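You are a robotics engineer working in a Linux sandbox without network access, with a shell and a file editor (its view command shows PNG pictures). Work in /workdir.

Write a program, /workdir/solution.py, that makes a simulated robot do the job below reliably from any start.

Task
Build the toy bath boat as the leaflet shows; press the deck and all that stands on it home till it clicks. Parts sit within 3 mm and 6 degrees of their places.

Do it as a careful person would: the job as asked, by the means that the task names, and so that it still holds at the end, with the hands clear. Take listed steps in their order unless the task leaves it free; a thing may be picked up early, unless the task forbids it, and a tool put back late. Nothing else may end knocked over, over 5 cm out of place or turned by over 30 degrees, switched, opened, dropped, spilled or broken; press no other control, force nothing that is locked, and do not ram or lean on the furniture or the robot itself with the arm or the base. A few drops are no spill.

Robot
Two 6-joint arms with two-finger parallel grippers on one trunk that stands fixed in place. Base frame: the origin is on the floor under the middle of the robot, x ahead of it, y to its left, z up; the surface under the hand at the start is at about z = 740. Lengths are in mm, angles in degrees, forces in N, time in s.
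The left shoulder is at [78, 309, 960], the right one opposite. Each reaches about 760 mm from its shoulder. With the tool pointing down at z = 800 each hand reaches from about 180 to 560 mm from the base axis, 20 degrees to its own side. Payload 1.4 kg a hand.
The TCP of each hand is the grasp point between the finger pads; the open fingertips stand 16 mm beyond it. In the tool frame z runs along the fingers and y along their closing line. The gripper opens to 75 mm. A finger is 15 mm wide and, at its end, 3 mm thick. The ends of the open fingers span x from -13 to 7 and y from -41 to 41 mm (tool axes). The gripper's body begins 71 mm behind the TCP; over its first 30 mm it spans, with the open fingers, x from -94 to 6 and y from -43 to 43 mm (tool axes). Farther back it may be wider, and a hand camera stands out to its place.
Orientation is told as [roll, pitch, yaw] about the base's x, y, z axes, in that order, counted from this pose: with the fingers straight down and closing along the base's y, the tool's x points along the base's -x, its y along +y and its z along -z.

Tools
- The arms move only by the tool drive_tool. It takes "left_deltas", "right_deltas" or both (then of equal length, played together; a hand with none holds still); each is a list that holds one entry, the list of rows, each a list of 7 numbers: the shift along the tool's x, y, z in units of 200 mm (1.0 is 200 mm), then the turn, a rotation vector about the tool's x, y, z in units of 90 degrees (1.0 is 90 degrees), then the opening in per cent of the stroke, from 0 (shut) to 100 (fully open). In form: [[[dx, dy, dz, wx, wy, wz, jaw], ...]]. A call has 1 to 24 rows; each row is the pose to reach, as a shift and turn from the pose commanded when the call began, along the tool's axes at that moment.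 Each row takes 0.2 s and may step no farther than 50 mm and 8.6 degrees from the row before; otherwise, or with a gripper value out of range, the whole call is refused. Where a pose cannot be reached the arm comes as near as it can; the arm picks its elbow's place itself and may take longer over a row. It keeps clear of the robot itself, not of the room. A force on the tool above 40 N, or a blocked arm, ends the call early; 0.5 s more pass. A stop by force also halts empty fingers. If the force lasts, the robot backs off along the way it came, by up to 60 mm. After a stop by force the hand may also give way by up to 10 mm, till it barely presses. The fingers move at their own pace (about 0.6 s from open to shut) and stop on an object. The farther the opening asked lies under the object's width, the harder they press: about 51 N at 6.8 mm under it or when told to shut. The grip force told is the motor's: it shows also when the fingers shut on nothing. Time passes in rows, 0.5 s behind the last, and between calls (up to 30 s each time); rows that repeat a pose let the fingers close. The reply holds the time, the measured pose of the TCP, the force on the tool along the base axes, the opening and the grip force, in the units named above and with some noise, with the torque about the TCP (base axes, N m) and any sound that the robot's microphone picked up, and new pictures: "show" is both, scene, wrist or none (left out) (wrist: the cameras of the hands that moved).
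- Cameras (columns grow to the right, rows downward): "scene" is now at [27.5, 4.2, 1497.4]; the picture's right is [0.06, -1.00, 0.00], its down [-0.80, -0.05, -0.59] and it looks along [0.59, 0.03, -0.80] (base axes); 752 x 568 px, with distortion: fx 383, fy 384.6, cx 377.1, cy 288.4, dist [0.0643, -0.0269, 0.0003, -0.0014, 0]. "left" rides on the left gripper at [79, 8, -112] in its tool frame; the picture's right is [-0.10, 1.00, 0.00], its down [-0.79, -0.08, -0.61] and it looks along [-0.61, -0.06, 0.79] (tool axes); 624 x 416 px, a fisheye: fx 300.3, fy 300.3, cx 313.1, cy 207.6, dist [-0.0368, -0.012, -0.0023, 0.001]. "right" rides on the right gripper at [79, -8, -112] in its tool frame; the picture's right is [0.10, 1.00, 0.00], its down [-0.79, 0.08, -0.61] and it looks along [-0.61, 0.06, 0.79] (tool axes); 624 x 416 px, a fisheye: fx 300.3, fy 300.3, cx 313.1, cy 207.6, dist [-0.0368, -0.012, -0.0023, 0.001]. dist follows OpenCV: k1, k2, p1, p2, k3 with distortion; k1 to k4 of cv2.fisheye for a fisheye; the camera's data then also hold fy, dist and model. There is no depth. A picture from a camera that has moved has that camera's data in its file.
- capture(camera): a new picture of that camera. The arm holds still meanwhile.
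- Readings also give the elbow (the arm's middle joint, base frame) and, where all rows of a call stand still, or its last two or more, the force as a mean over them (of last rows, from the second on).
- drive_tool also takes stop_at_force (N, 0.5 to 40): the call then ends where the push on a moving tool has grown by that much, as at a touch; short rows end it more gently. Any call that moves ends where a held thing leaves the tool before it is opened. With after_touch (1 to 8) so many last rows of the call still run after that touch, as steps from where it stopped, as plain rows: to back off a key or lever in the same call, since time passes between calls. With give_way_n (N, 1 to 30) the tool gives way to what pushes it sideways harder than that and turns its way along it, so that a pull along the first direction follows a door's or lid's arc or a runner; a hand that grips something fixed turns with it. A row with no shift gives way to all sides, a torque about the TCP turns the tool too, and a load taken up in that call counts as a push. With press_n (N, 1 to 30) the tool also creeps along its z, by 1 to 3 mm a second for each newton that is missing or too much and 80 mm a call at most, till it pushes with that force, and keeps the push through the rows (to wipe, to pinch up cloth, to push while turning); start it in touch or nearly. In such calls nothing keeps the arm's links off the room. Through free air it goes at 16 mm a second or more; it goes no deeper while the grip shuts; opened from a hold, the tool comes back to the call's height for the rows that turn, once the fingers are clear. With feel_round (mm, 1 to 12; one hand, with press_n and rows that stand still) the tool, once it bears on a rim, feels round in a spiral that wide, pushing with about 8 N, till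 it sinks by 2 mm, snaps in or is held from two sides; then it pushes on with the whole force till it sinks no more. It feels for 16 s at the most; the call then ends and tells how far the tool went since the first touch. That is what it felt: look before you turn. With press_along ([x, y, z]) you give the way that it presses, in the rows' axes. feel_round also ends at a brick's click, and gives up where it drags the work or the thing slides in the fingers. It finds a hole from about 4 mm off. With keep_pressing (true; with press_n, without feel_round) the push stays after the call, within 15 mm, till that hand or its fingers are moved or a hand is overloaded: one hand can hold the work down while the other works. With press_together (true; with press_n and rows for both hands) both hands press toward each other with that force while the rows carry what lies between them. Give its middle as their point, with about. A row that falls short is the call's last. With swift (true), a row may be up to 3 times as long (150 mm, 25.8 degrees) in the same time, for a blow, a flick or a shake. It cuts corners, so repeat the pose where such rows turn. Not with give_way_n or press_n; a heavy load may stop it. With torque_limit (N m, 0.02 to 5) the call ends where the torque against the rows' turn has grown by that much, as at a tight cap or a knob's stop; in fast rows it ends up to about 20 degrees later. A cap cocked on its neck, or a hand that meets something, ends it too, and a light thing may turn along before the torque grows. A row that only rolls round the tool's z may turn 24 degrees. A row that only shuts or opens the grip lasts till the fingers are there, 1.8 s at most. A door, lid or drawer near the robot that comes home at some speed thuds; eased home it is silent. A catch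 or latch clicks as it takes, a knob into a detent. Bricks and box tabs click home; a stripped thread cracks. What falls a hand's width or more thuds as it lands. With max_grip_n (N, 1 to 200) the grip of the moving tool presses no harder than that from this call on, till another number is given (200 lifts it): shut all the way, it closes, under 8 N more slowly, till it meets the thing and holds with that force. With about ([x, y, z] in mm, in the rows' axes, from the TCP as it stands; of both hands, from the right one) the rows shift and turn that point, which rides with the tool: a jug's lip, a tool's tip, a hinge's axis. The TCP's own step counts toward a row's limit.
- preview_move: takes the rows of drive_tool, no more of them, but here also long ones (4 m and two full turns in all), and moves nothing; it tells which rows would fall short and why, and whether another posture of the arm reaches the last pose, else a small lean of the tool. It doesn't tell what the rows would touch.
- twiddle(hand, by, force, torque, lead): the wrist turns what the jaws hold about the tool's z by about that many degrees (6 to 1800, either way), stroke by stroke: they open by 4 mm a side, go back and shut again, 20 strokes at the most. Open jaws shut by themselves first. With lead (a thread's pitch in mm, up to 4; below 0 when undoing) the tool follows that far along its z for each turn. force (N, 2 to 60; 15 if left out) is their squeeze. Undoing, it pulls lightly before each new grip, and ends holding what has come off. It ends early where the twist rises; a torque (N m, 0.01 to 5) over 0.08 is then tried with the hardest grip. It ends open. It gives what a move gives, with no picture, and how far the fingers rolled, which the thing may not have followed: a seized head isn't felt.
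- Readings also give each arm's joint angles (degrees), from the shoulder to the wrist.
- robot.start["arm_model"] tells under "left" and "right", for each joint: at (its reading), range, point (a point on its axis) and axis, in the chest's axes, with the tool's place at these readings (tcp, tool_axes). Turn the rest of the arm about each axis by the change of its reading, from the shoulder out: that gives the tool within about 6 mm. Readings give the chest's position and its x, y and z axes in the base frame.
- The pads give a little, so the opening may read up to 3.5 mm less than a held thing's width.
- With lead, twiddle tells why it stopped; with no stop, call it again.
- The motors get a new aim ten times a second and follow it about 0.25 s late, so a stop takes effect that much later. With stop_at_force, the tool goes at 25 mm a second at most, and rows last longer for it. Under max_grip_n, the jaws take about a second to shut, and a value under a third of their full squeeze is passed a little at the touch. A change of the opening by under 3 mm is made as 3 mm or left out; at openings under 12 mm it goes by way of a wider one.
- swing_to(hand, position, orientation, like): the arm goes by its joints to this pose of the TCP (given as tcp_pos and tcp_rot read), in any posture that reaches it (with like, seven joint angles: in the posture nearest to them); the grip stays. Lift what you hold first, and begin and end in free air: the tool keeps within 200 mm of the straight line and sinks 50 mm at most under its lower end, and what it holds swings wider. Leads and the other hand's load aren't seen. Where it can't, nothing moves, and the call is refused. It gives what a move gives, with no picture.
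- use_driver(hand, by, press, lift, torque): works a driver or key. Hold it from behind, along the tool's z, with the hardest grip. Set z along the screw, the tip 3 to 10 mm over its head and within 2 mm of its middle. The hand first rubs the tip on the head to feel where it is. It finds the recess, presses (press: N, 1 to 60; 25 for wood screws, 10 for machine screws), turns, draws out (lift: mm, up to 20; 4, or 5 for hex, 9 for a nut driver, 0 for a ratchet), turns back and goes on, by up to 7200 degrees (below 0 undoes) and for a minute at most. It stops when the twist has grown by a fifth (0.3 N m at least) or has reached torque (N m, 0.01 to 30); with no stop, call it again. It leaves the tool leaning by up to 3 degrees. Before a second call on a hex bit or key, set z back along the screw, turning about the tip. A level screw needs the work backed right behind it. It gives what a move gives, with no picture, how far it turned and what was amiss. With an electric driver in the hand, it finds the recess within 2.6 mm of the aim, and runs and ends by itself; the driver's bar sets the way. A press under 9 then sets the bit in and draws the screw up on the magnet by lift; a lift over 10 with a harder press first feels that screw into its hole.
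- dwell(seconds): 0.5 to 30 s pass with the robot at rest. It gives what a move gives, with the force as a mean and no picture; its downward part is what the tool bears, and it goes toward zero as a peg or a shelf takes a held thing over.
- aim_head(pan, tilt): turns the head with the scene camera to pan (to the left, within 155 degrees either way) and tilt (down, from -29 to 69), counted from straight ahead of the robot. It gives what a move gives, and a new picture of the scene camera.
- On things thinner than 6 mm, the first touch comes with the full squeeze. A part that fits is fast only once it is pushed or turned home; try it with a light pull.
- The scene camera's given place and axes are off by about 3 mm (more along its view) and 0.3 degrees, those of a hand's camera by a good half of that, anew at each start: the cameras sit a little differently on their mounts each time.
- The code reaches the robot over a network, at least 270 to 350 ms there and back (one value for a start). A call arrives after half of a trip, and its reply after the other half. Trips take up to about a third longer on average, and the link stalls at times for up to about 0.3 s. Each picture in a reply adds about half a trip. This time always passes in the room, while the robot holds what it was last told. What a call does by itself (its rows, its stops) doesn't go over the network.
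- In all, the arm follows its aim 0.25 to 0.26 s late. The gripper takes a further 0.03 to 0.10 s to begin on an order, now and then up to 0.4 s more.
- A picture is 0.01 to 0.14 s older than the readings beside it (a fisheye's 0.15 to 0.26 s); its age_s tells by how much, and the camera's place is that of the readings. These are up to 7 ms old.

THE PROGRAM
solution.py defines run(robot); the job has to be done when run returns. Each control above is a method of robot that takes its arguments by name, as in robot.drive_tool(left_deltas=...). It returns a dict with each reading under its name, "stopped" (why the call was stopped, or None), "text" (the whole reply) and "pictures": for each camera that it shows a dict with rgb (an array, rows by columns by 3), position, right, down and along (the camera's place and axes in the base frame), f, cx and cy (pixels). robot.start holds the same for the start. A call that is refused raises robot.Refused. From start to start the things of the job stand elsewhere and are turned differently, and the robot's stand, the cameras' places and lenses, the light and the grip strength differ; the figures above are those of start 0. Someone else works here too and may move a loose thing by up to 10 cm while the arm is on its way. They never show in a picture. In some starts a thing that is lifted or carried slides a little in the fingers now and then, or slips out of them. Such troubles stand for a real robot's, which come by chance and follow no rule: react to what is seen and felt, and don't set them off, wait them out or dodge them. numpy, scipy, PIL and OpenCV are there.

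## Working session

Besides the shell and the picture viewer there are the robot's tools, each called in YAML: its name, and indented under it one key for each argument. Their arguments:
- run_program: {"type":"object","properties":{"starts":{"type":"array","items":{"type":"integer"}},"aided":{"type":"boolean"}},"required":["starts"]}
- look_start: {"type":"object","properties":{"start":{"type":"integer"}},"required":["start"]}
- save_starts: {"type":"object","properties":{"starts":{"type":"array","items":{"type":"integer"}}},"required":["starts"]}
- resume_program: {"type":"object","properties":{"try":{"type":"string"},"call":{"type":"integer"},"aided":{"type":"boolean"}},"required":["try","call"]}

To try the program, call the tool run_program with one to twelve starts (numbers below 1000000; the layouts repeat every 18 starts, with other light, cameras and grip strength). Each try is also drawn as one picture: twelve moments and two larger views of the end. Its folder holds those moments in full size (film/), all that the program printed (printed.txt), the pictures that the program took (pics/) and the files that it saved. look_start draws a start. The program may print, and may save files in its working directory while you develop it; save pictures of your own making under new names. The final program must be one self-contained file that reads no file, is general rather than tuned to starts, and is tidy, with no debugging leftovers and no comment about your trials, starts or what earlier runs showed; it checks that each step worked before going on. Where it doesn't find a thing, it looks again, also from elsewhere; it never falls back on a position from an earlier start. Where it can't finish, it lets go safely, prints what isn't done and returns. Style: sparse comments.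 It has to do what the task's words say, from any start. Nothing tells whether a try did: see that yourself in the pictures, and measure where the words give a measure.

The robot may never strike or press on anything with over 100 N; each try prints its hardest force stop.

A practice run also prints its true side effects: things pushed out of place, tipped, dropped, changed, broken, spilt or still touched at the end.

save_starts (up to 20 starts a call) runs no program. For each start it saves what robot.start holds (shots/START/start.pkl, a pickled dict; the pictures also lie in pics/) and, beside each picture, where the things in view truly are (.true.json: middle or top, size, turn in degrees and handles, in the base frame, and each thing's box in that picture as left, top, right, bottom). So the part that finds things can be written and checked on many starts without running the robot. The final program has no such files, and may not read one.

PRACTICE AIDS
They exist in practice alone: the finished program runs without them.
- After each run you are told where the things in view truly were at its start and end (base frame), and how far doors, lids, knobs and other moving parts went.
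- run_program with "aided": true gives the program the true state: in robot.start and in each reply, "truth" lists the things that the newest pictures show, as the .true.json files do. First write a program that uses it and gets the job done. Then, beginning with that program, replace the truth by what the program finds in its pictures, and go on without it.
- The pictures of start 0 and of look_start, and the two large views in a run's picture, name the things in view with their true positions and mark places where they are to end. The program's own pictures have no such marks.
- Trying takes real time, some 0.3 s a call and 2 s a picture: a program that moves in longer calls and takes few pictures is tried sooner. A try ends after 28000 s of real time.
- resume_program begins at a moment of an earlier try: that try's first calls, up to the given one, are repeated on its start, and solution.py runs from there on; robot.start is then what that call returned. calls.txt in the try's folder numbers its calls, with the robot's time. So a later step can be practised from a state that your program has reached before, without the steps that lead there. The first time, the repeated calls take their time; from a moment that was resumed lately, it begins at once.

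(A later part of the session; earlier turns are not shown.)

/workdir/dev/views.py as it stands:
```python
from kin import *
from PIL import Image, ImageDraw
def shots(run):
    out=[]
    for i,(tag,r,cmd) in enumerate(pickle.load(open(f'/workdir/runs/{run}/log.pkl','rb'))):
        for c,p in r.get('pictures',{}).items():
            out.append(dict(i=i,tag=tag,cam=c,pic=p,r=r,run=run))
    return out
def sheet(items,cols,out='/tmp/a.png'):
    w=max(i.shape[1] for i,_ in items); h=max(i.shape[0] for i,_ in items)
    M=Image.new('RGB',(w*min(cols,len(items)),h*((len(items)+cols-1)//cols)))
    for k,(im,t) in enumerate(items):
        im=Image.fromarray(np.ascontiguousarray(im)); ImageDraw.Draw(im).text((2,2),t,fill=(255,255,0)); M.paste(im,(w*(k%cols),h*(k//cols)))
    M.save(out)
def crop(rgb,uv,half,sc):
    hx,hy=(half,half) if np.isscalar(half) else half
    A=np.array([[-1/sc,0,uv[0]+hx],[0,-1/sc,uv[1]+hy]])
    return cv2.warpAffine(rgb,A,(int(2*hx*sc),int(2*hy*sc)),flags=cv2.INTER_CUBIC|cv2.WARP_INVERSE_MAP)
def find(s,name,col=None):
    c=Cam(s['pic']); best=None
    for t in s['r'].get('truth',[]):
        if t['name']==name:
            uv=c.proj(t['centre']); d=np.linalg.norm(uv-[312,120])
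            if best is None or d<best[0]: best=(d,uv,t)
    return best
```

```bash
cd /workdir && cat src/d_arm.py src/a_geometry.py; cat dev/spy.py dev/stats.py build.py
```

```text
# ---------------------------------------------------------------- the arms

OPEN, FIRM, GENTLE = 75.0, 200.0, 12.0
JOINT_LOW = np.array([-148.0, -88, 24, -88, 2, -118])
JOINT_HIGH = np.array([173.0, 118, 175, 88, 178, 118])
JOINT_ZERO = np.array([0.0, 0, 90, 0, 90, 0])
LINKS = np.array([[20, 0, 0], [0, 0, 264], [245, 0, 60], [74, 0, 0], [35, 0, 0], [131.3, 0, -44]])
FLANGE = np.array([[0.0, 0, 1], [0, 1, 0], [-1, 0, 0]])
STIFFNESS = np.radians([80.0, 80, 80, 10, 10, 10]) * 1000
LINK_KG = np.array([1.5, 1.0, 0.4, 0.4, 0.7])
ERROR_SIGMAS = np.r_[0.5, 1.0, 0.6, 3.5, 1.0, 3.5, 0.01, 0.05, 0.1, 0.4, 0.4, 0.2, [0.2] * 6, [4.0] * 3, 0.3, 1.0, [0.7] * 2]
# The readings make up for most of the shift that comes with a tilt of the wrist; mm for each degree.
MADE_UP = np.outer([3.9, 0, -0.6, 0, 0, 0], np.eye(6)[3])
ERROR_REST = spread(0.4, 0.4, 0.4, 0.1, 0.1, 0.12)
PLATFORM_FRONT, PLATFORM_TOP = 154.0, 893.0
HAND_CORNERS = np.r_[box(78, 96, -23, 23, -138, -112), box(-97, 6, -44, 44, -86, -60), [(-10, 0, -210), (0, 0, FINGERTIP)]]


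def platform_gap(T):
    """How far the hand, at one or many poses, keeps from the platform that the arms stand on."""
    X = T[..., :3, :3] @ HAND_CORNERS.T + T[..., :3, 3:]
    return np.maximum(X[..., 0, :] - PLATFORM_FRONT, X[..., 2, :] - PLATFORM_TOP).min(-1)


class Arm:
    """Kinematics of one arm, and a linear model of how its true pose differs from the one it reads."""

    def __init__(self, name, belief):
        self.name, self.side, self.belief = name, 1 if name == "left" else -1, belief
        self.foot = np.array([60.0, 300.0 * self.side, 960.0])
        self.signs = np.array([-self.side, 1, 1, 1, self.side, -self.side])
        self.rest = belief.grow(ERROR_REST)
        slots = slice(self.rest.start, belief.grow(np.diag(ERROR_SIGMAS ** 2)).stop)
        self.hand = Frame(np.eye(4), None, belief, slots)
        self.mount = Frame(np.eye(4), self.hand, belief, belief.grow(spread(1.5, 1.0, 1.6, 0.15, 0.15, 0.15)))
        self.q = self.reading = self.aim = self.width = self.force = self.load = None
        self.jaw, self.squeeze, self.parked, self.adrift = OPEN, FIRM, False, False

    def skeleton(self, q):
        """Axes and places of the joints, and the tool's pose."""
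        R, p, axes, places = np.eye(3), self.foot, [], []
        for axis, sign, degrees, link in zip("zyyyzx", self.signs, q - JOINT_ZERO, LINKS):
            axes.append(sign * R[:, "xyz".index(axis)])
            places.append(p)
            R = R @ rot(axis, sign * degrees)
            p = p + R @ link
        return np.array(axes), np.array(places), pose(p, R @ FLANGE)

    def forward(self, q):
        return self.skeleton(q)[2]

    def joints(self, T, least_elbow=14.0):
        """Joint angles for one or many tool poses; the elbow comes out at its least where the pose is too far."""
        R = T[..., :3, :3]
        wrist = T[..., :3, 3] - 44 * R[..., 0] - 166.3 * R[..., 2] - self.foot
        pan = np.arctan2(wrist[..., 1], wrist[..., 0])
        c, s = np.cos(pan)[..., None], np.sin(pan)[..., None]
        out, side = c * R[..., 0, :] + s * R[..., 1, :], c * R[..., 1, :] - s * R[..., 0, :]
        pitch = np.arctan2(-R[..., 2, 2], out[..., 2])
        r = np.hypot(wrist[..., 0], wrist[..., 1]) - 20 - 74 * np.cos(pitch)
        z = wrist[..., 2] + 74 * np.sin(pitch)
        upper, lower = 264.0, np.hypot(245, 60)
        bend = np.arccos(np.clip((r * r + z * z - upper ** 2 - lower ** 2) / (2 * upper * lower), -1, 1))
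        bend = np.maximum(bend, np.radians(least_elbow) - np.arctan2(60, 245))
        shoulder = np.arctan2(r, z) - np.arctan2(lower * np.sin(bend), upper + lower * np.cos(bend))
        elbow = bend + np.arctan2(60, 245) - np.pi / 2
        q = np.stack([pan, shoulder, elbow, pitch - shoulder - elbow, np.arcsin(np.clip(side[..., 2], -1, 1)),
                      np.arctan2(side[..., 0], side[..., 1])], -1)
        return wrap(np.degrees(q)) * self.signs + JOINT_ZERO

    def nearest(self, T):
        """Joint angles within the limits that come near a pose."""
        return np.clip(self.joints(T, JOINT_LOW[2] + 1), JOINT_LOW + 1, JOINT_HIGH - 1)

    def strain(self, T, margin=1.0):
        """What poses cost for lying near the joints' limits or close to the robot; infinite beyond them."""
        q = self.joints(T)
        room = np.minimum(q - JOINT_LOW, JOINT_HIGH - q)
        cost = (np.maximum(1 - room / [30, 20, 55, 20, 30, 25], 0) ** 2 * 3).sum(-1)
        wrist = T[..., :3, 3] - 44 * T[..., :3, 0] - 166 * T[..., :3, 2]
        cramped = (np.linalg.norm((wrist - self.foot)[..., :2], axis=-1) < 150) | (wrist[..., 0] < 130) | (platform_gap(T) < 22)
        return np.where((room.min(-1) > margin) & ~cramped, cost, np.inf)

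    def pushing(self, T, force):
        """The pose to command so that the tool, held up at T, pushes with this force."""
        q = self.joints(T)
        return self.forward(q + np.degrees(self.jacobian(q)[:3].T @ force) / STIFFNESS)

    def shape(self, width=None):
        return gripper(round(2 * (self.width if width is None else width)) / 2, self.side)

    def forearm(self, T):
        """Points along the middle of the links between elbow and hand."""
        places = self.skeleton(self.nearest(T))[1]
        return np.concatenate([np.linspace(a, b, n) for a, b, n in zip(places[2:], places[3:], (10, 4, 3))])

    def jacobian(self, q):
        axes, places, T = self.skeleton(q)
        return np.radians(np.r_[np.cross(axes, T[:3, 3] - places).T, axes.T])

    def error_terms(self, q):
        axes, places, T = self.skeleton(q)
        J = self.jacobian(q)
        centres = np.array([places[1:3].mean(0), places[2:4].mean(0), places[4], places[5], apply(T, [-34, 0, -80])])
        sag = np.array([axes[j] @ np.cross(LINK_KG[max(j - 1, 0):] @ (centres[max(j - 1, 0):] - places[j]), -UP) for j in range(6)]) / 102
        lean = np.radians(np.r_[np.cross(np.eye(3), T[:3, 3] - self.foot).T, np.eye(3)])[:, :2]
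        lengths = np.r_[unit(np.diff(places[1:4], axis=0)).T, np.zeros((3, 2))]
        return np.c_[np.eye(6), J + MADE_UP, J * sag, J * np.radians(q - [0, 30, 100, 40, 90, 0]), np.eye(6)[:, :3], lean, lengths]

    def offsets(self, q):
        """How far the joints truly lie off these readings; this grows fast as the arm stretches."""
        return np.linalg.solve(self.jacobian(q), self.error_terms(q) @ self.belief.x[self.hand.slots])

    def read(self, T):
        q = self.nearest(T)
        if self.q is not None:
            keep = np.exp(-np.abs(q - self.q).max() / 60 - 0.002)
            self.belief.fade(self.rest, keep, (1 - keep ** 2) * ERROR_REST)
        self.q, self.reading, self.hand.gain = q, T, self.error_terms(q)
        true = T @ inv(self.forward(q)) @ self.forward(q + self.offsets(q))
        self.hand.base = nudge(true, -self.hand.gain @ self.belief.x[self.hand.slots])

    def solve(self, T):
        """The readings with which the tool truly is at T or as near as it safely gets, and the miss in mm."""
        reading = T
        for _ in range(10):
            q = self.nearest(reading)
            while abs((offsets := self.offsets(q))[2]) > 21 and q[2] < 70:
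                q += [0, -1, 2, -1, 0, 0]
            miss = gap(T, self.forward(q + offsets))
            reading = nudge(self.forward(q), miss)
            if np.linalg.norm(miss[:3]) < 0.1:
                break
        return q, np.linalg.norm(miss[:3]) + 100 * np.linalg.norm(miss[3:])

    def as_read(self, T):
        return self.forward(self.solve(T)[0])

    def reaches(self, *poses):
        return all(miss < 1 and np.isfinite(self.strain(self.forward(q), 0)) for q, miss in map(self.solve, poses))


def reading_pose(reply, hand):
    R = Rotation.from_euler("xyz", reply[hand + "_tcp_rot"], degrees=True).as_matrix()
    return pose(reply[hand + "_tcp_pos"], R @ TOOL_DOWN)

"""Builds the toy bath boat: finds the parts by fitting their shapes to the pictures and presses them home in the leaflet's order."""
import collections
import copy
import functools
import itertools

import cv2
import numpy as np
from scipy.spatial import ConvexHull
from scipy.spatial.transform import Rotation

TABLE = 740.0
HANDS = ("left", "right")
UP = np.array([0.0, 0.0, 1.0])
TOOL_DOWN = np.diag([-1.0, 1.0, -1.0])


# ---------------------------------------------------------------- geometry

def rot(axis, degrees):
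    c, s = np.cos(np.radians(degrees)), np.sin(np.radians(degrees))
    i, j = {"x": (1, 2), "y": (2, 0), "z": (0, 1)}[axis]
    R = np.eye(3)
    R[i, i], R[i, j], R[j, i], R[j, j] = c, -s, s, c
    return R


def pose(p=(0, 0, 0), R=None):
    T = np.eye(4)
    T[:3, 3] = p
    if R is not None:
        T[:3, :3] = R
    return T


def inv(T):
    return pose(-T[:3, :3].T @ T[:3, 3], T[:3, :3].T)


def apply(T, X):
    return np.asarray(X, float) @ T[:3, :3].T + T[:3, 3]


def unit(v):
    return v / (np.linalg.norm(v, axis=-1, keepdims=True) + 1e-12)


def turn(w):
    return Rotation.from_rotvec(w).as_matrix()


def rotvec(R):
    return Rotation.from_matrix(R).as_rotvec()


def nudge(T, d):
    """Shifts T by d[:3] and turns it about its own origin by d[3:], both in the parent's axes."""
    return pose(T[:3, 3] + d[:3], turn(d[3:]) @ T[:3, :3])


def gap(A, B):
    """The nudge that takes B to A."""
    return np.r_[A[:3, 3] - B[:3, 3], rotvec(A[:3, :3] @ B[:3, :3].T)]


def shifted(T, d):
    return pose(T[:3, 3] + d, T[:3, :3])


def heading(v):
    return np.degrees(np.arctan2(v[1], v[0]))


def wrap(a, period=360.0):
    return (a + period / 2) % period - period / 2


def angle(a, b):
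    return np.degrees(np.arccos(np.clip(unit(a) @ unit(b), -1, 1)))


def aligning(a, b):
    """The shortest turn that takes direction a to direction b."""
    axis = np.cross(a, b)
    return turn(unit(axis if np.linalg.norm(axis) > 1e-6 else np.cross(a, [0.6, 0.8, 0.01])) * np.radians(angle(a, b)))


def ramp(x, zero, one):
    return np.clip((x - zero) / (one - zero), 0, 1)


def spread(*sigmas):
    """Covariance from three standard deviations in mm and three in degrees."""
    return np.diag(np.r_[sigmas[:3], np.radians(sigmas[3:])] ** 2)


def lever(r):
    """Takes a small shift and turn of one point of a body to those of the point r from it."""
    A = np.eye(6)
    A[:3, 3:] = np.cross(np.eye(3), r).T
    return A


def between(A, B, mm, degrees, least=1):
    """Poses in even steps from A (left out) to B."""
    d = gap(B, A)
    n = int(np.ceil(max(np.linalg.norm(d[:3]) / mm, np.degrees(np.linalg.norm(d[3:])) / degrees, least, 1)))
    return [nudge(A, d * (k + 1) / n) for k in range(n)]


class Lens:
    def __init__(self, picture):
        self.f = np.array([picture["f"], picture.get("fy", picture["f"])])
        self.c = np.array([picture["cx"], picture["cy"]])
        self.k = np.r_[picture.get("dist", []), np.zeros(5)][:5]
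        self.fisheye = picture.get("model") == "fisheye"

    def _stretch(self, t2):
        k = self.k
        return 1 + t2 * (k[0] + t2 * (k[1] + t2 * (k[2] + t2 * k[3])))

    def _distort(self, x, y):
        k, r2 = self.k, np.minimum(x * x + y * y, 2.6)
        g = 1 + r2 * (k[0] + r2 * (k[1] + r2 * k[4]))
        return np.stack([x * g + 2 * k[2] * x * y + k[3] * (r2 + 2 * x * x),
                         y * g + 2 * k[3] * x * y + k[2] * (r2 + 2 * y * y)], -1)

    def project(self, X):
        if self.fisheye:
            r = np.hypot(X[..., 0], X[..., 1]) + 1e-9
            t = np.arctan2(r, X[..., 2])
            xy = X[..., :2] * (t * self._stretch(np.minimum(t * t, 2.0)) / r)[..., None]
        else:
            z = np.maximum(X[..., 2], 1.0)
            xy = self._distort(X[..., 0] / z, X[..., 1] / z)
        return xy * self.f + self.c

    def rays(self, uv):
        xy = (np.asarray(uv, float) - self.c) / self.f
        if self.fisheye:
            r = np.hypot(xy[..., 0], xy[..., 1]) + 1e-9
            t = r
            for _ in range(6):
                t = r / self._stretch(np.minimum(t * t, 2.0))
            return np.concatenate([xy * (np.sin(t) / r)[..., None], np.cos(t)[..., None]], -1)
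        n = xy
        for _ in range(8):
            n = n + xy - self._distort(n[..., 0], n[..., 1])
        return unit(np.concatenate([n, np.ones_like(n[..., :1])], -1))

    def slope(self, X):
        """Pixels per mm along the camera's axes, N x 2 x 3."""
        return np.stack([self.project(X + e * 0.05) - self.project(X - e * 0.05) for e in np.eye(3)], -1) * 10


def camera_pose(picture):
    u, _, vt = np.linalg.svd(np.array([picture["right"], picture["down"], picture["along"]], float).T)
    return pose(picture["position"], u @ vt)

# development harness
import pickle,os,time
np.set_printoptions(precision=1,suppress=True,linewidth=190)
NAMES={'red boat hull':'hull','beige boat deck':'deck','white cabin':'cabin','blue wheelhouse':'wheelhouse','red roof':'roof','black bollard':'bollard','yellow smokestack':'stack','white mast':'mast','blue pennant':'pennant','orange life ring':'ring','green beacon':'beacon','steel ballast block':'ballast','green paddle axle':'axle'}
LOG=None
def log(*a):
    global LOG
    if LOG is None: LOG=open('log.txt','w')
    print(*a,file=LOG,flush=True)
_print=print
def print(*a,**k):
    _print(*a,**k)
    if 'file' not in k: log('PRINT',*a)
class Spy:
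    def __init__(s,robot): s.r=robot; s.start=robot.start; s.Refused=robot.Refused; s.n=0; s.truth=[]; s.pic=None; s.t=0; s.npic=0
    def __getattr__(s,k):
        def f(**kw):
            r=getattr(s.r,k)(**kw); s.n+=1; s.t=r.get('time_s',s.t)
            if r.get('pictures'): s.pic=list(r['pictures'].values())[0]; s.truth=r.get('truth',[]); s.npic=s.n
            ex=[l for l in r.get('text','').split('\n') if l and not l.startswith(('time_s','left_','right_','chest','head','left joints','right joints')) and k=='drive_tool']
            if ex or r.get('stopped'): log(f'   !! call {s.n}',r.get('stopped'),ex)
            return r
        return f
def spy_overlay(view,rgb,outlines,sc=2):
    im=cv2.resize(rgb,None,fx=sc,fy=sc,interpolation=cv2.INTER_CUBIC)
    for o in outlines:
        for p,w,er,tr in zip((view.project(o.place())+.5)*sc-.5,o.weight,o.errors(),o.trust):
            cv2.circle(im,tuple(np.round(p*16).astype(int)),13,(0,255,0) if w>0.3*tr and abs(er)<0.8 else (255,255,0) if w>0.3*tr else (255,0,255),-1,cv2.LINE_AA,4)
    return im[::-1,::-1] if view.lens.fisheye else im
def spy_wrap(cls,name,after=None,before=None):
    f=getattr(cls,name)
    def g(self,*a,**k):
        if before: before(self,*a,**k)
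        r=f(self,*a,**k)
        if after: after(self,r,*a,**k)
        return r
    setattr(cls,name,g)
def spy_true(s,p):
    t=[t for t in s.truth if NAMES.get(t['name'])==p.kind]
    if not t: return ''
    t=min(t,key=lambda t:np.linalg.norm(t['centre']-p.middle)); return f" true-est {t['centre']-p.middle} tilt {t['tilt']} yaw {t['yaw']}/{heading(p.T[:3,0]):.0f}"
def spy_match(rig,r,view,parts=None):
    s=rig.robot
    if parts and parts[0].state=='held': return
    os.makedirs('ov',exist_ok=True); known=rig.known
    cv2.imwrite(f'ov/{s.npic:04d}.jpg',spy_overlay(view,s.pic['rgb'],[Outline(view,p,known).match(2) for p in known if p.support is not None])[:,:,::-1],[1,85])
    if parts: log(f'  found {s.npic}',parts[0].kind,parts[0].middle,f'up {parts[0].T[2,:3]} support',parts[0].support and round(parts[0].support,2),spy_true(s,parts[0])); return
    txt=''
    for p in known:
        if p.state=='held': txt=f' held {gap(p.frame.T,inv(p.grasp.T))*[1,1,1,57,57,57]} sd{np.sqrt(np.diag(p.frame.cov()))*[1,1,1,57,57,57]}'+spy_true(s,p)
    log(f'  look {s.npic} {"hand" if view.lens.fisheye else "scene"}',' '.join(f'{p.kind[:4]}{"*" if p.state=="held" else ""}={p.support:.1f}' for p in known if p.support is not None and (p.support<.5 or p.state=='held' or p.kind=='hull')),txt)
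spy_wrap(Rig,'match',spy_match)
spy_wrap(Rig,'settle',lambda rig,r,*a,**k:log(f'  settle {rig.robot.n} miss {r:.1f}'))
SPY={}
def spy_state(arm):
    p=arm.load; name=SPY.get('name')
    return f"F{arm.force} lead{gap(arm.aim,arm.reading)[:3]} "+(f"at{gap(inv(SPY['job'].seat(name))@p.T@inv(SPY['alike']),np.eye(4))*[1,1,1,57,57,57]}" if name and p else '')
spy_wrap(Rig,'lower',lambda rig,r,arm,T:log(f'  lower {rig.robot.n} left {arm.hand.T[2,3]-T[2,3]:.1f}',spy_state(arm)))
spy_wrap(Rig,'press',lambda rig,r,arm,f:log(f'  press {rig.robot.n} {f}',spy_state(arm)))
def spy_pick(job,part,move):
    SPY['name']=None; T=part.T@move.grasp.T
    log(f'PICK {part.kind} call {job.rig.robot.n} t={job.rig.robot.t} {move.arm.name} at{part.middle} z-axis{T[:3,2]} q{move.arm.joints(T).round()} hold{move.grasp.hold.middle} pad{move.grasp.pad} open {move.opening} -> {move.goal[:3,3]} up{move.goal[2,:3]} q{move.arm.joints(move.goal@move.grasp.T).round()}')
spy_wrap(Job,'pick',lambda job,r,part,move:log(f'  width {move.arm.width}'),spy_pick)
def spy_drag(job,part,arm,T,stroke): log(f'DRAG {part.kind} call {job.rig.robot.n} {arm.name} at{part.middle} tool{T[:3,3]} z-axis{T[:3,2]} q{arm.joints(T).round()} stroke{stroke}')
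spy_wrap(Job,'drag',None,spy_drag)
def spy_fit(job,name,part,move): SPY.update(job=job,name=name,alike=inv(job.seat(name))@move.goal); log('FIT',name)
def spy_fitted(job,r,name,part,move): SPY['name']=None; log(f"DONE {name} support {part.support}",spy_true(job.rig.robot,part),'hull',spy_true(job.rig.robot,job.rig.hull))
spy_wrap(Job,'fit',spy_fitted,spy_fit)
spy_wrap(Scout,'inspect',None,lambda sc,part:log(f'INSPECT {part.kind} call {sc.rig.robot.n} {part.middle}'))
def truth_pose(t):
    n=NAMES[t['name']]; shape=SHAPES[n]
    R=rot('z',t['yaw']) if t['tilt']==0 else rot('z',t['yaw']+180)@rot('y',-90) if n!='pennant' else rot('z',t['yaw'])@rot('x',90)@rot('z',8.6)
    T=resting(shape,R,np.array(t['centre']))
    if n=='mast': T[2,3]+=10
    return T
_run=run
def run(robot):
    t=time.process_time(); _run(Spy(robot)); log('cpu',time.process_time()-t)
spy_wrap(Finder,'misfits',lambda f,r,rivals:f.view.lens.fisheye and log('  rivals',f.kind,[f'{s.score:.2f}/{m/r.min():.2f}/{apart(f.kind,s.T,rivals[0].T):.0f}' for s,m in zip(rivals,r)]))
def spy_frames(rig): return [rig.head,rig.head.parent]+[f for a in rig.arms for f in (a.hand,a.mount)]+[p.frame for p in rig.parts]
def spy_save(job,name):
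    rig=job.rig; F=spy_frames(rig); os.makedirs('state',exist_ok=True); log('STEP',name,'call',rig.robot.n,'t',rig.robot.t)
    d=dict(x=rig.belief.x,P=rig.belief.P,frames=[(f.base,f.gain,F.index(f.parent) if f.parent else None) for f in F],site=job.site,
      parts=[(p.state,p.fallen,p.origin) for p in rig.parts],fitted={k:rig.parts.index(p) for k,p in job.fitted.items()},
      arms=[{k:getattr(a,k) for k in ('q','reading','aim','width','force','jaw','squeeze','parked','adrift')} for a in rig.arms],name=name)
    pickle.dump(d,open(f'state/{rig.robot.n}.pkl','wb'))
def spy_load(job,f):
    d=pickle.load(open(f,'rb')); rig=job.rig; F=spy_frames(rig); rig.belief.x,rig.belief.P,job.site=d['x'],d['P'],d['site']
    for fr,(b,g,p) in zip(F,d['frames']): fr.base,fr.gain,fr.parent=b,g,None if p is None else F[p]
    for p,s in zip(rig.parts,d['parts']): p.state,p.fallen,p.origin=s
    job.fitted={k:rig.parts[i] for k,i in d['fitted'].items()}
    for a,s in zip(rig.arms,d['arms']): a.__dict__.update(s)
    return d['name']
spy_wrap(Job,'add',None,spy_save)
import sys,glob,re,collections
for run in sorted(glob.glob(f'/workdir/runs/{sys.argv[1]}_start*'),key=lambda r:int(r.split('start')[1])):
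    out=[]; name=None; snap=False; tries=0; f=0; ev=[]
    try: L=open(run+'/log.txt').read().split('\n')
    except: continue
    for l in L:
        if l.startswith('FIT'): name=l[4:]; tries=0; f=0
        elif l.startswith('PICK'): name=None
        elif l.startswith('  lower') and name: tries+=1
        elif l.startswith('  press') and name: f=max(f,float(l.split()[2]))
        elif l.startswith('DONE'):
            if f>8 or tries>1: out.append(f"{name.split()[-1][:4]}{f:.0f}"+('x%d'%tries if tries>1 else ''))
            name=None
        elif l.startswith('PRINT') and 'built' not in l: ev.append(l[6:].replace('Setback: ','')[:70])
        elif '!!' in l and "None ['heard: snap']" not in l: ev.append(l.strip()[:90])
        elif l.startswith('RESULT'): ev.append(l)
    print(run.split('_')[-1],' '.join(out),f'picks {sum(l.startswith("PICK") for l in L)}',*[f'\n     {e}'+(f' x{n}' if n>1 else '') for e,n in collections.Counter(ev).items()])
import glob,sys
s=''.join(open(f).read() for f in sorted(glob.glob('/workdir/src/[a-z]_*.py')))
for a in sys.argv[1:]: s+='\n\n'+(open(f'/workdir/dev/{a}.py').read() if '=' not in a else a)
open('/workdir/solution.py','w').write(s); compile(s,'s','exec'); print(len(s.split('\n')),'lines')
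```

```bash
cd /workdir && cat src/c_vision.py src/f_find.py; cat dev/ed.py dev/ov.py
```

```text
# ---------------------------------------------------------------- fitting shapes to pictures

def _contrasts():
    """For each pair of paints, the mix of channels that steps by one between them and minds shading least."""
    colours = np.array(list(COLOURS.values()))
    table = np.zeros((len(colours), len(colours), 3))
    for i, a in enumerate(colours):
        for j, b in enumerate(colours):
            d = a - b if np.abs(a - b).max() > 0.05 else 0.3 * a
            w = np.linalg.solve(0.004 * np.eye(3) + 0.06 * (np.outer(a, a) + np.outer(b, b)), d)
            table[i, j] = w / (w @ d)
    return table


CONTRASTS = _contrasts()
NEUTRAL = np.array([np.ptp(c) < 0.1 for c in COLOURS.values()])
STEEL, WHITE, BLACK, FINGER = (PAINTS.index(p) for p in ("steel", "white", "black", "finger"))
SEEN = 0.33


class Belief:
    """One Gaussian over all that is uncertain: the errors of arms and cameras and the poses of the parts."""

    def __init__(self):
        self.x, self.P = np.zeros(0), np.zeros((0, 0))

    def grow(self, cov):
        n, k = len(self.x), len(cov)
        self.x, self.P = np.pad(self.x, (0, k)), np.pad(self.P, (0, k))
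        self.P[n:, n:] = cov
        return slice(n, n + k)

    def fade(self, slots, keep, cov):
        self.x[slots] *= keep
        self.P[slots] *= keep
        self.P[:, slots] *= keep
        self.P[slots, slots] += cov

    def links(self, frames):
        G = np.zeros((6 * len(frames), len(self.x)))
        for k, frame in enumerate(frames):
            G[6 * k:6 * k + 6, frame.slots] = frame.gain
        return G

    def effect(self, frame, point):
        """How the belief shifts and turns, in the base's axes, a point that rides with a frame."""
        G = np.zeros((6, len(self.x)))
        for link in frame.chain():
            if link.belief:
                R = link.parent.world()[:3, :3] if link.parent else np.eye(3)
                G[:, link.slots] += lever(point - link.world()[:3, 3]) @ np.kron(np.eye(2), R) @ link.gain
        return G

    def tie(self, frame, T, cov):
        """Takes in that a frame lies at T in the base frame, within cov."""
        G = self.effect(frame, T[:3, 3])
        gain = self.P @ G.T @ np.linalg.inv(G @ self.P @ G.T + cov)
        self.x, self.P = self.x + gain @ gap(T, frame.world()), self.P - gain @ G @ self.P

    def doubt(self, view, body):
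        """By how many pixels a body may lie off its expected place in a view (one standard deviation)."""
        middle, eye = apply(body.frame.world(), body.shape.middle), view.frame.world()
        G = view.lens.slope(apply(inv(eye), middle)) @ eye[:3, :3].T @ (self.effect(body.frame, middle) - self.effect(view.frame, middle))[:3]
        return np.sqrt(np.linalg.eigvalsh(G @ self.P @ G.T)[-1])

    def adjust(self, outlines, scale, prior, rounds=2):
        """Moves the mean from the prior one so that the matched edges fit; returns the covariance that goes with it."""
        frames = list({id(f): f for o in outlines for f in o.body.frame.chain() + o.view.frame.chain() if f.belief}.values())
        if not frames:
            return self.P
        G = self.links(frames)
        PG = self.P @ G.T
        for _ in range(rounds):
            H, g = equations(outlines, frames, scale)
            gain = PG @ np.linalg.inv(np.eye(len(g)) + H @ G @ PG)
            self.x = prior + gain @ (H @ G @ (self.x - prior) - g)
        P = self.P - gain @ H @ PG.T
        return (P + P.T) / 2

    def fit(self, pairs, others=(), reaches=(6, 3, 2), prior=None):
        """Fits the edges of (view, body) pairs from coarse to fine."""
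        prior = self.x.copy() if prior is None else prior
        bodies = list({id(b): b for b in [body for _, body in pairs] + list(others)}.values())
        for reach in reaches:
            outlines = [Outline(view, body, bodies) for view, body in pairs]
            for scale in (0.7, 0.4):
                P = self.adjust([outline.match(reach) for outline in outlines], scale * reach, prior)
        return outlines, P

    def slide(self, shifts, prior):
        """Moves the mean so that each (outline, shift) shifts that far in its picture."""
        for outline, shift in shifts:
            outline.found = outline.view.project(outline.place()) + shift
            outline.weight = np.full(len(outline.points), min(3.0, 60.0 / len(outline.points)))
        widest = max(np.linalg.norm(shift) for _, shift in shifts)
        for scale in (2 + widest, 2 + widest / 3, 3):
            self.adjust([outline for outline, _ in shifts], scale, prior)


class Frame:
    """A pose in its parent's axes: a base pose, nudged by its share of the belief."""

    def __init__(self, base, parent=None, belief=None, slots=None):
        self.base, self.parent, self.belief, self.slots, self.gain = base, parent, belief, slots, np.eye(6)
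        self._known = None

    @property
    def T(self):
        if not self.belief:
            return self.base
        d = self.gain @ self.belief.x[self.slots]
        key = d.tobytes() + self.base.tobytes()
        if not self._known or self._known[0] != key:
            self._known = key, nudge(self.base, d)
        return self._known[1]

    def world(self):
        return self.T if self.parent is None else self.parent.world() @ self.T

    def chain(self):
        return [self] + (self.parent.chain() if self.parent else [])

    def reset(self, T, cov, parent=None):
        self.base, self.parent = T, parent
        self.belief.fade(self.slots, 0.0, cov)

    def loosen(self, cov):
        self.belief.fade(self.slots, 1.0, cov)

    def cov(self):
        return self.gain @ self.belief.P[self.slots, self.slots] @ self.gain.T


class Body:
    def __init__(self, shape, frame):
        self.shape, self.frame = shape, frame


class View:
    def __init__(self, picture, frame, blockers=()):
        self.lens, self.frame, self.blockers = Lens(picture), frame, list(blockers)
        rgb = picture["rgb"].astype(np.float32)
        self.size = np.array(rgb.shape[1::-1])
        self.image = cv2.GaussianBlur(rgb / self._table_colour(rgb), (0, 0), 0.6)
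        self._slopes = {}

    def _table_colour(self, rgb):
        uv = np.stack(np.meshgrid(np.arange(4, self.size[0], 8), np.arange(4, self.size[1], 8)), -1).reshape(-1, 2)
        X = self.on_level(uv, TABLE)
        good = (np.abs(X[:, 0] - 480) < 280) & (np.abs(X[:, 1]) < 520) & self.shows(uv)
        good &= np.isinf(self.cast(self.blockers, uv)[0])
        pixels = rgb[uv[:, 1], uv[:, 0]][good if good.sum() > 60 else slice(None)]
        grey = pixels[np.ptp(pixels, axis=1) < 0.22 * pixels.max(1)]
        return np.median(grey if len(grey) > 30 else pixels, axis=0) + np.float32(1e-3)

    def project(self, X):
        return self.lens.project(apply(inv(self.frame.world()), X))

    def shows(self, uv, margin=3):
        inside = (uv > margin).all(-1) & (uv < self.size - 1 - margin).all(-1)
        return inside & (np.linalg.norm(uv - self.lens.c, axis=-1) < 300 - margin if self.lens.fisheye else True)

    def on_level(self, uv, z):
        T = self.frame.world()
        rays = self.lens.rays(uv) @ T[:3, :3].T
        return T[:3, 3] + rays * ((z - T[2, 3]) / np.minimum(rays[..., 2], -1e-3))[..., None]

    def cast(self, bodies, uv):
        rays, eye = self.lens.rays(uv), self.frame.world()
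        depth, paint, normal = np.full(len(uv), np.inf), np.zeros(len(uv), int), np.tile(UP, (len(uv), 1))
        for body in bodies:
            world = body.frame.world()
            T = inv(world) @ eye
            d, p, n = body.shape.cast(T[:3, 3], rays @ T[:3, :3].T)
            nearer = d < depth
            depth[nearer], paint[nearer], normal[nearer] = d[nearer], p[nearer], n[nearer] @ world[:3, :3].T
        return depth, paint, normal

    def slopes(self, blur):
        if blur not in self._slopes:
            image = cv2.GaussianBlur(self.image, (0, 0), blur)
            gain = 2.5 * np.hypot(blur, 1.0) / 8
            self._slopes[blur] = np.concatenate([cv2.Sobel(image, -1, 1, 0), cv2.Sobel(image, -1, 0, 1)], -1) * gain
        return self._slopes[blur]


class Outline:
    """The edges of a body that a view should show, and where the picture has them."""

    def __init__(self, view, body, others=(), spacing=3.0):
        self.view, self.body = view, body
        shape, lens = body.shape, view.lens
        T = inv(view.frame.world()) @ body.frame.world()
        sight = unit(shape.points - inv(T)[:3, 3])
        facing = (shape.faces * sight[:, None]).sum(2) < 0
        index = np.flatnonzero((facing[:, 0] != facing[:, 1]) | (facing.all(1) & shape.sharp))
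        X = apply(T, shape.points[index])
        uv = lens.project(X)
        tangent = lens.project(X + 0.1 * shape.tangents[index] @ T[:3, :3].T) - uv
        normal = unit(tangent) @ [[0, 1], [-1, 0]]
        outward = lens.project(X + 0.1 * shape.faces[index].sum(1) @ T[:3, :3].T) - uv
        normal *= np.where((normal * outward).sum(1) < 0, -1, 1)[:, None]
        bodies = [body] + [b for b in view.blockers + list(others) if b is not body]
        keep = np.flatnonzero(view.shows(uv, 5) & (X[:, 2] > 0) & (np.linalg.norm(tangent, axis=1) > 0.02 * lens.f[0] / np.linalg.norm(X, axis=1)))
        far = np.linalg.norm(X[keep], axis=1)
        keep = keep[view.cast(bodies, uv[keep])[0] > far - 0.4]
        cells = np.c_[np.floor(uv[keep] / spacing), np.round(normal[keep] * 1.2)]
        keep = keep[np.unique(cells, axis=0, return_index=True)[1]]
        index, X, uv, normal = index[keep], X[keep], uv[keep], normal[keep]
        steps = np.array([-2.2, -0.5, 0.5, 2.2]) if lens.fisheye else np.array([-0.9, -0.3, 0.3, 0.9])
        depth, paint, faces = view.cast(bodies, (uv[:, None] + normal[:, None] * steps[:, None]).reshape(-1, 2))
        depth, paint, faces = depth.reshape(-1, 4), paint.reshape(-1, 4), faces.reshape(-1, 4, 3)
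        inner, outer = paint[:, 1], paint[:, 2]
        same = inner == outer
        rise = faces[:, 1, 2] - faces[:, 2, 2]
        good = (paint[:, 0] == inner) & (paint[:, 3] == outer) & (~same | (np.abs(rise) > 0.6))
        good &= (outer != FINGER) | (inner == FINGER) | (depth[:, 2] > np.linalg.norm(X, axis=1))
        good &= ~(np.isin(inner, (BLACK, FINGER)) & np.isin(outer, (BLACK, FINGER)))
        # The sides of steel mirror what is round them.
        good &= (inner != STEEL) | (faces[:, 1, 2] > 0.6) | NEUTRAL[outer]
        mix = CONTRASTS[inner, outer] * np.where(same, np.sign(rise), 1)[:, None]
        either = ((inner == STEEL) | (inner == WHITE) & (faces[:, 1, 2] < 0.6) & (outer == 0)) & NEUTRAL[outer]
        trust = np.where(same | either, 0.4, 1.0)
        self.index, self.normal, self.mix = index[good], normal[good], mix[good]
        self.either, self.trust, self.inner, self.outer = either[good], trust[good], inner[good], outer[good]
        self.points = shape.points[self.index]
        self.found, self.weight = uv[good], np.zeros(good.sum())

    def place(self):
        return apply(self.body.frame.world(), self.points)

    def errors(self):
        return ((self.view.project(self.place()) - self.found) * self.normal).sum(1)

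    def match(self, reach):
        """Looks along each edge's normal for the step in colour that it should make."""
        if not len(self.points):
            return self
        uv = self.view.project(self.place())
        t = np.arange(-reach - 1.5, reach + 1.6, 0.5)
        side = self.normal @ [[0, 1], [-1, 0]]
        profile = 0
        for s in (-1.0, 0.0, 1.0):
            at = ((uv + s * side)[:, None] + self.normal[:, None] * t[:, None]).astype(np.float32)
            profile = profile + cv2.remap(self.view.image, at, None, cv2.INTER_LINEAR, borderMode=cv2.BORDER_REPLICATE)
        signal = (profile * self.mix[:, None]).sum(2) / 3
        step, t = signal[:, :-4] - signal[:, 4:], t[2:-2]
        step = np.where(self.either[:, None], np.abs(step), step)
        peaks = (step[:, 1:-1] >= step[:, :-2]) & (step[:, 1:-1] > step[:, 2:])
        merit = np.where(peaks, np.minimum(step[:, 1:-1], 0.7) * np.exp(-0.7 * (t[1:-1] / reach) ** 2), -1)
        best, rows = merit.argmax(1) + 1, np.arange(len(uv))
        a, b, c = step[rows, best - 1], step[rows, best], step[rows, best + 1]
        offset = t[best] + 0.25 * np.clip((a - c) / np.minimum(a - 2 * b + c, -1e-9), -1, 1)
        self.found = uv + self.normal * offset[:, None]
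        self.weight = self.trust * np.clip((b - 0.06) / 0.22, 0, 1) * (merit.max(1) > 0)
        return self

    def support(self, tolerance=1.0):
        """The share of the expected edges that the picture has."""
        if len(self.points) < 4:
            return 0.0
        return (self.weight * (np.abs(self.errors()) < tolerance)).sum() / self.trust.sum()

    def search(self, reach, blur=1.5):
        """The best shift of the whole outline in the picture, and how well it then fits."""
        if len(self.points) < 4:
            return np.zeros(2), 0.0
        stride = 2 if blur >= 1.5 else 1
        reach = int(np.ceil(reach / stride)) * stride
        slopes = cv2.copyMakeBorder(self.view.slopes(blur), reach, reach, reach, reach, cv2.BORDER_CONSTANT)
        uv = np.clip(np.round(self.view.project(self.place())).astype(int), 0, self.view.size - 1)
        mixes = -(self.normal[:, :, None] * self.mix[:, None]).reshape(-1, 6).astype(np.float32)
        total = 0
        for (u, v), mix, either, trust in zip(uv, mixes, self.either, self.trust):
            step = slopes[v:v + 2 * reach + 1:stride, u:u + 2 * reach + 1:stride] @ mix
            total = total + trust * np.clip(np.abs(step) if either else step, -0.3, 0.6)
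        v, u = np.unravel_index(total.argmax(), total.shape)
        return np.array([u, v]) * stride - reach, total.max() / self.trust.sum() / 0.6


def equations(outlines, frames, scale):
    """Normal equations of the edge errors for nudges of the frames."""
    H, g = np.zeros((6 * len(frames),) * 2), np.zeros(6 * len(frames))
    for outline in outlines:
        if not len(outline.points):
            continue
        X, eye = outline.place(), outline.view.frame.world()
        local = apply(inv(eye), X)
        error = ((outline.view.lens.project(local) - outline.found) * outline.normal).sum(1)
        pull = (outline.view.lens.slope(local) * outline.normal[:, :, None]).sum(1) @ eye[:3, :3].T
        carriers, viewers = outline.body.frame.chain(), outline.view.frame.chain()
        columns, J = [], []
        for k, frame in enumerate(frames):
            sign = (frame in carriers) - (frame in viewers)
            if sign:
                R = frame.parent.world()[:3, :3] if frame.parent else np.eye(3)
                J.append(sign * np.c_[pull @ R, np.cross(X - frame.world()[:3, 3], pull) @ R])
                columns += range(6 * k, 6 * k + 6)
        if columns:
            J = np.hstack(J)
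            weight = outline.weight / (1 + (error / scale) ** 2) ** 2 / (max(0.7, scale) ** 2 + len(X) / 300)
            H[np.ix_(columns, columns)] += J.T @ (J * weight[:, None])
            g[columns] += J.T @ (weight * error)
    return H, g



# ---------------------------------------------------------------- finding parts

Sighting = collections.namedtuple("Sighting", "score T")
FOUND = 0.3
OPPONENTS = np.array([[1, -1, 0] / np.sqrt(2), [1, 1, -2] / np.sqrt(6)], np.float32).T


def hue_and_saturation(rgb):
    c = rgb @ OPPONENTS
    return np.degrees(np.arctan2(c[..., 1], c[..., 0])), np.linalg.norm(c, axis=-1) / (rgb.mean(-1) + 0.1)


def likeness(relative):
    """For each paint, on faces that look up and on those that don't, how much each pixel is like it, from -1 to 1."""
    hue, saturation = hue_and_saturation(relative)
    light, grey = relative.mean(-1), ramp(saturation, 0.3, 0.16)
    bright, dark = grey * ramp(light, 1.03, 1.2), ramp(light, 0.8, 0.52)
    maps = {}
    for paint, colour in COLOURS.items():
        own_hue, own_saturation = hue_and_saturation(np.array(colour))
        maps[paint] = [ramp(saturation / (own_saturation + 1e-6), 0.15, 0.6) * ramp(np.abs(wrap(hue - own_hue)), 24, 12)] * 2
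    maps["table"] = [grey * ramp(light, 0.4, 0.55) * ramp(light, 1.3, 1.15)] * 2
    maps["white"] = [bright, (bright + grey * ramp(light, 0.5, 0.7)) / 2]
    maps["steel"] = [0.65 * grey * ramp(light, 0.75, 0.95), grey * ramp(light, 0.95, 0.75) * ramp(light, 0.3, 0.45)]
    maps["black"], maps["glass"] = [grey * dark] * 2, [0.5 + dark / 2] * 2
    return [(2 * m - 1).astype(np.float32) for paint in PAINTS for m in maps[paint]]


def grid(centre, stride, half):
    steps = np.arange(-half, half + 1) * stride
    return (np.stack(np.meshgrid(steps, steps), -1) + centre).astype(np.float32)


def sample(image, uv):
    return cv2.remap(image.astype(np.float32), uv, None, cv2.INTER_LINEAR)


def beside(template, stride):
    """How many pixels each cell of a template lies outside its shape."""
    return cv2.distanceTransform((template < 0).astype(np.uint8), cv2.DIST_L2, 3) * stride


class Finder:
    """Finds a part in what the known ones leave unexplained of a picture: first by its colours, then by its edges."""

    def __init__(self, view, known, kind, shape):
        self.view, self.known, self.kind, self.shape = copy.copy(view), known, kind, shape
        self.view.frame = Frame(view.frame.world())
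        uv = np.stack(np.meshgrid(np.arange(0, view.size[0], 2), np.arange(0, view.size[1], 2)), -1).reshape(-1, 2) + 0.5
        X = view.on_level(uv, TABLE)
        depth, paint, _ = view.cast(known, uv)
        self.table = self._mask((X[:, 0] > 190) & (np.hypot(X[:, 0] - 60, np.abs(X[:, 1]) - 300) < 830) & (np.abs(X[:, 1]) < 760), 0)
        self.free = ~self._mask(np.isfinite(view.cast(view.blockers, uv)[0]) | ~view.shows(uv), 4)
        self.relative = view.image / self._bare_table(self.free & self.table & ~self._mask(np.isfinite(depth), 2))
        maps = likeness(self.relative)
        for k in np.unique(paint[np.isfinite(depth)]):
            explained = (np.maximum(maps[2 * k], maps[2 * k + 1]) > -0.7) | (self.relative.mean(-1) < 0.3)
            self.free &= ~(self._mask(paint == k, 2 if view.lens.fisheye else 1) & explained)
        self.maps = [m * self.free for m in maps]

    def _mask(self, cells, grow):
        mask = cv2.resize(cells.reshape(self.view.size[1] // 2, -1).astype(np.uint8), tuple(self.view.size), interpolation=cv2.INTER_NEAREST)
        return cv2.dilate(mask, np.ones((2 * grow + 1,) * 2, np.uint8)) > 0

    def _bare_table(self, clear):
        """The picture as it would be with nothing on the table: its light, shade and tint."""
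        image, clear = self.view.image[::4, ::4], clear[::4, ::4]
        bare = np.ones_like(image)
        for blur, tolerance in ((25, 0.45), (14, 0.25), (8, 0.14)):
            relative = image / bare
            weight = (clear & (np.abs(relative.mean(-1) - 1) < tolerance) & (hue_and_saturation(relative)[1] < 0.13)).astype(np.float32)
            total = cv2.GaussianBlur(image * weight[..., None], (0, 0), blur) + 0.02 * bare
            bare = total / (cv2.GaussianBlur(weight, (0, 0), blur)[..., None] + 0.02)
        return cv2.resize(bare, tuple(self.view.size))

    def _scale(self, X):
        return self.view.lens.f[0] / np.linalg.norm(X - self.view.frame.base[:3, 3]) * (1 if self.view.lens.fisheye else 1.1)

    def _render(self, T, rays):
        """Which of the maps each ray should agree with (-1 beside the shape), and the surface's normal."""
        eye = inv(T) @ self.view.frame.base
        depth, paint, normal = self.shape.cast(eye[:3, 3], rays.reshape(-1, 3) @ eye[:3, :3].T)
        normal = normal @ T[:3, :3].T
        return np.where(np.isfinite(depth), 2 * paint + (normal[:, 2] < 0.6), -1).reshape(rays.shape[:2]), normal.reshape(rays.shape)

    def _patch(self, T, cells):
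        """A grid of pixels round the shape, and its step."""
        middle = apply(T, self.shape.middle)
        radius = self.shape.radius * self._scale(middle)
        stride = max(radius / cells, 0.6)
        return grid(self.view.project(middle), stride, int((1.3 * radius + 6) / stride)), stride

    def seeds(self):
        """The middles of the patches that have the part's main colour and about its size."""
        paint = self.shape.paints[np.argmax(self.shape.balls[:, 3] * (self.shape.paints != STEEL))]
        marks = (self.maps[2 * paint + (paint == STEEL)] > 0.1) & self.table
        _, _, stats, centres = cv2.connectedComponentsWithStats(marks.astype(np.uint8))
        seeds = []
        for area, centre in zip(stats[1:, 4], centres[1:]):
            share = area / self._scale(self.view.on_level(centre, TABLE + 10)) ** 2 / self.shape.area
            if 0.07 < share < 3 and area > 5:
                seeds.append((abs(np.log(share / 0.7)), centre))
        return [centre for _, centre in sorted(seeds, key=lambda seed: seed[0])[:8]]

    def slide(self, turns, centre, cells, play):
        """For each way of lying, the place near a pixel where the shape covers most of its colours; the best first."""
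        shape, view = self.shape, self.view
        radius = shape.radius * self._scale(view.on_level(centre, TABLE + 10))
        stride = max(radius / cells, 0.8)
        half, play = int(1.3 * radius / stride) + 1, int(play * radius / stride) + 2
        rays, window = view.lens.rays(grid(centre, stride, half)), grid(centre, stride, half + play)
        maps = functools.lru_cache(None)(lambda k: sample(cv2.blur(self.maps[k], (int(stride) // 2 * 2 + 1,) * 2), window))
        results = []
        for R in turns:
            level = apply(resting(shape, R, np.zeros(2)), shape.middle)[2]
            template = self._render(resting(shape, R, view.on_level(centre, level)), rays)[0]
            total = sum(cv2.matchTemplate(maps(k), (template == k).astype(np.float32), cv2.TM_CCORR) for k in np.unique(template) if k >= 0)
            if np.ndim(total):
                v, u = np.unravel_index(total.argmax(), total.shape)
                results.append(Sighting(total.max(), resting(shape, R, view.on_level(centre + (np.array([u, v]) - play) * stride, level))))
        return sorted(results, key=lambda sighting: -sighting.score)

    def refine(self, T, reach=0):
        """Fits the edges from a rough pose, and rates the result by them, by its colours and by the bare table round it."""
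        probe = Part(self.kind, Belief())
        probe.shape, belief = self.shape, probe.frame.belief
        probe.lay(T, 4 + reach / 2, 8)
        outline, prior = Outline(self.view, probe, self.known), belief.x.copy()
        if reach and len(outline.points) >= 4:
            belief.slide([(outline, outline.search(reach, 1.0)[0])], prior)
        outline = belief.fit([(self.view, probe)], self.known, (4, 2.5, 2) if self.view.lens.fisheye else (2, 1.5), prior)[0][0]
        uv, stride = self._patch(probe.T, 35)
        template, free = self._render(probe.T, self.view.lens.rays(uv))[0], sample(self.free, uv) > 0.9
        inside, distance = (template >= 0) & free, beside(template, stride)
        rim = (distance > 1.5) & (distance < 3.5 + stride + self._scale(probe.middle)) & free
        if inside.sum() <= 0.3 * (template >= 0).sum():
            return Sighting(0.0, probe.T)
        fill = sum(sample(self.maps[k], uv)[inside & (template == k)].sum() for k in np.unique(template[inside])) / inside.sum()
        bare = sample(self.maps[0], uv)[rim].sum() / (rim.sum() + 1e-6)
        return Sighting(outline.support(0.7) * ramp(fill, -0.5, 0.5) * (0.25 + 0.75 * ramp(bare, -0.4, 0.8)), probe.T)

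    def on_peg(self, T):
        """Rates a mast on a peg of the board; where its thin shaft hardly shows, its pale foot on the wood does."""
        foot = self.view.project(apply(T, [[(0, 0, z) for z in range(4, 14, 3)]])).astype(np.float32)
        colour = sample(self.relative, foot).mean((0, 1))
        pale = ramp(hue_and_saturation(colour)[1], 0.32, 0.18) * ramp(colour.mean(), 0.5, 0.65)
        return max(self.refine(T, 6), Sighting(1.2 * FOUND * pale, T), key=lambda sighting: sighting.score)

    def identify(self, centre, ways):
        """The poses that the part may have near a pixel."""
        symmetry, turns = KINDS[self.kind].symmetry, []
        for R in ways:
            period = 360 if abs(R[2, 2]) < 0.99 else 360 // symmetry if symmetry else 1
            turns += [rot("z", a) @ R for a in range(0, period, 10)]
        rough, chosen = self.slide(turns, centre, 13, 0.9), []
        for score, T in rough:
            if len(chosen) < 5 and score > 0.75 * rough[0].score and all(apart(self.kind, T, other) > 25 for other in chosen):
                chosen.append(T)
        for spins in ((-8, -4, 0, 4, 8), (-2, -1, 0, 1, 2)):
            closer = [self.slide([rot("z", a) @ T[:3, :3] for a in spins], self.view.project(apply(T, self.shape.middle)), 28, 0.2) for T in chosen]
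            chosen = [found[0].T for found in closer if found]
        return [self.refine(T) for T in chosen]

    def decide(self, sightings, expected=None):
        """The best of rival poses; one that is turned as expected gives way only to a clearly better one."""
        best = max(sightings, key=lambda sighting: sighting.score, default=Sighting(0.0, None))
        rivals = [best] + [s for s in sightings if s.score > 0.7 * best.score and apart(self.kind, s.T, best.T) > 25
                           and np.linalg.norm(apply(s.T - best.T, self.shape.middle)) < self.shape.radius / 2]
        if len(rivals) < 2:
            return best
        favour = [0.7 if expected is not None and apart(self.kind, rival.T, expected) < 25 else 1.0 for rival in rivals]
        return rivals[np.argmin(self.misfits(rivals) * favour)]

    def misfits(self, rivals):
        """How badly each pose explains the pixels where the poses differ, under the light that suits it best."""
        uv, stride = self._patch(rivals[0].T, 70)
        rays, seen = self.view.lens.rays(uv), sample(self.relative, uv)
        drawn = [self._render(rival.T, rays) for rival in rivals]
        near = (np.min([beside(template, stride) for template, _ in drawn], 0) < 5) & (sample(self.free, uv) > 0.9)
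        plain, models = np.dstack([np.ones(near.shape), (uv - uv.mean((0, 1))) / np.ptp(uv[..., 0])]), []
        for template, normal in drawn:
            terms = [(template // 2 == paint)[..., None] * np.dstack([plain, normal, normal[..., 2] ** 2]) for paint in np.unique(self.shape.paints)]
            terms.append((template < 0)[..., None] * np.dstack([plain, np.exp(-beside(template, stride) / 4)]))
            terms = cv2.GaussianBlur(np.dstack(terms).astype(np.float32), (0, 0), 1.1 / stride)[near]
            models.append(terms @ np.linalg.solve(terms.T @ terms + 0.05 * np.eye(terms.shape[1]), terms.T @ seen[near]))
        weight = np.var(models, 0).sum(1)
        return np.array([((model - seen[near]) ** 2).sum(1) @ weight / rival.score for model, rival in zip(models, rivals)])
def sub(f,a,b):
    import glob
    f=glob.glob(f'/workdir/src/{f}_*.py')[0] if len(f)==1 else f
    s=open(f).read(); assert s.count(a)==1,(f,a,s.count(a)); open(f,'w').write(s.replace(a,b))
def cut(f,a,b,new):
    import glob
    f=glob.glob(f'/workdir/src/{f}_*.py')[0] if len(f)==1 else f
    s=open(f).read(); assert s.count(a)==1,(f,a,s.count(a)); i=s.index(a); j=s.index(b,i+1) if b else len(s); open(f,'w').write(s[:i]+new+s[j:])
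import sys,cv2,numpy as np,glob
from views import sheet
run=glob.glob('/workdir/runs/'+sys.argv[1]+'*')[0]; box=eval(sys.argv[2]); it=[]
for n in sys.argv[3:]:
    im=cv2.imread(f'{run}/ov/{int(n):04d}.jpg')[:,:,::-1]
    it.append((im[box[1]:box[3],box[0]:box[2]] if box else im,n))
sheet(it,max(1,min(len(it),1900//it[0][0].shape[1])))
```

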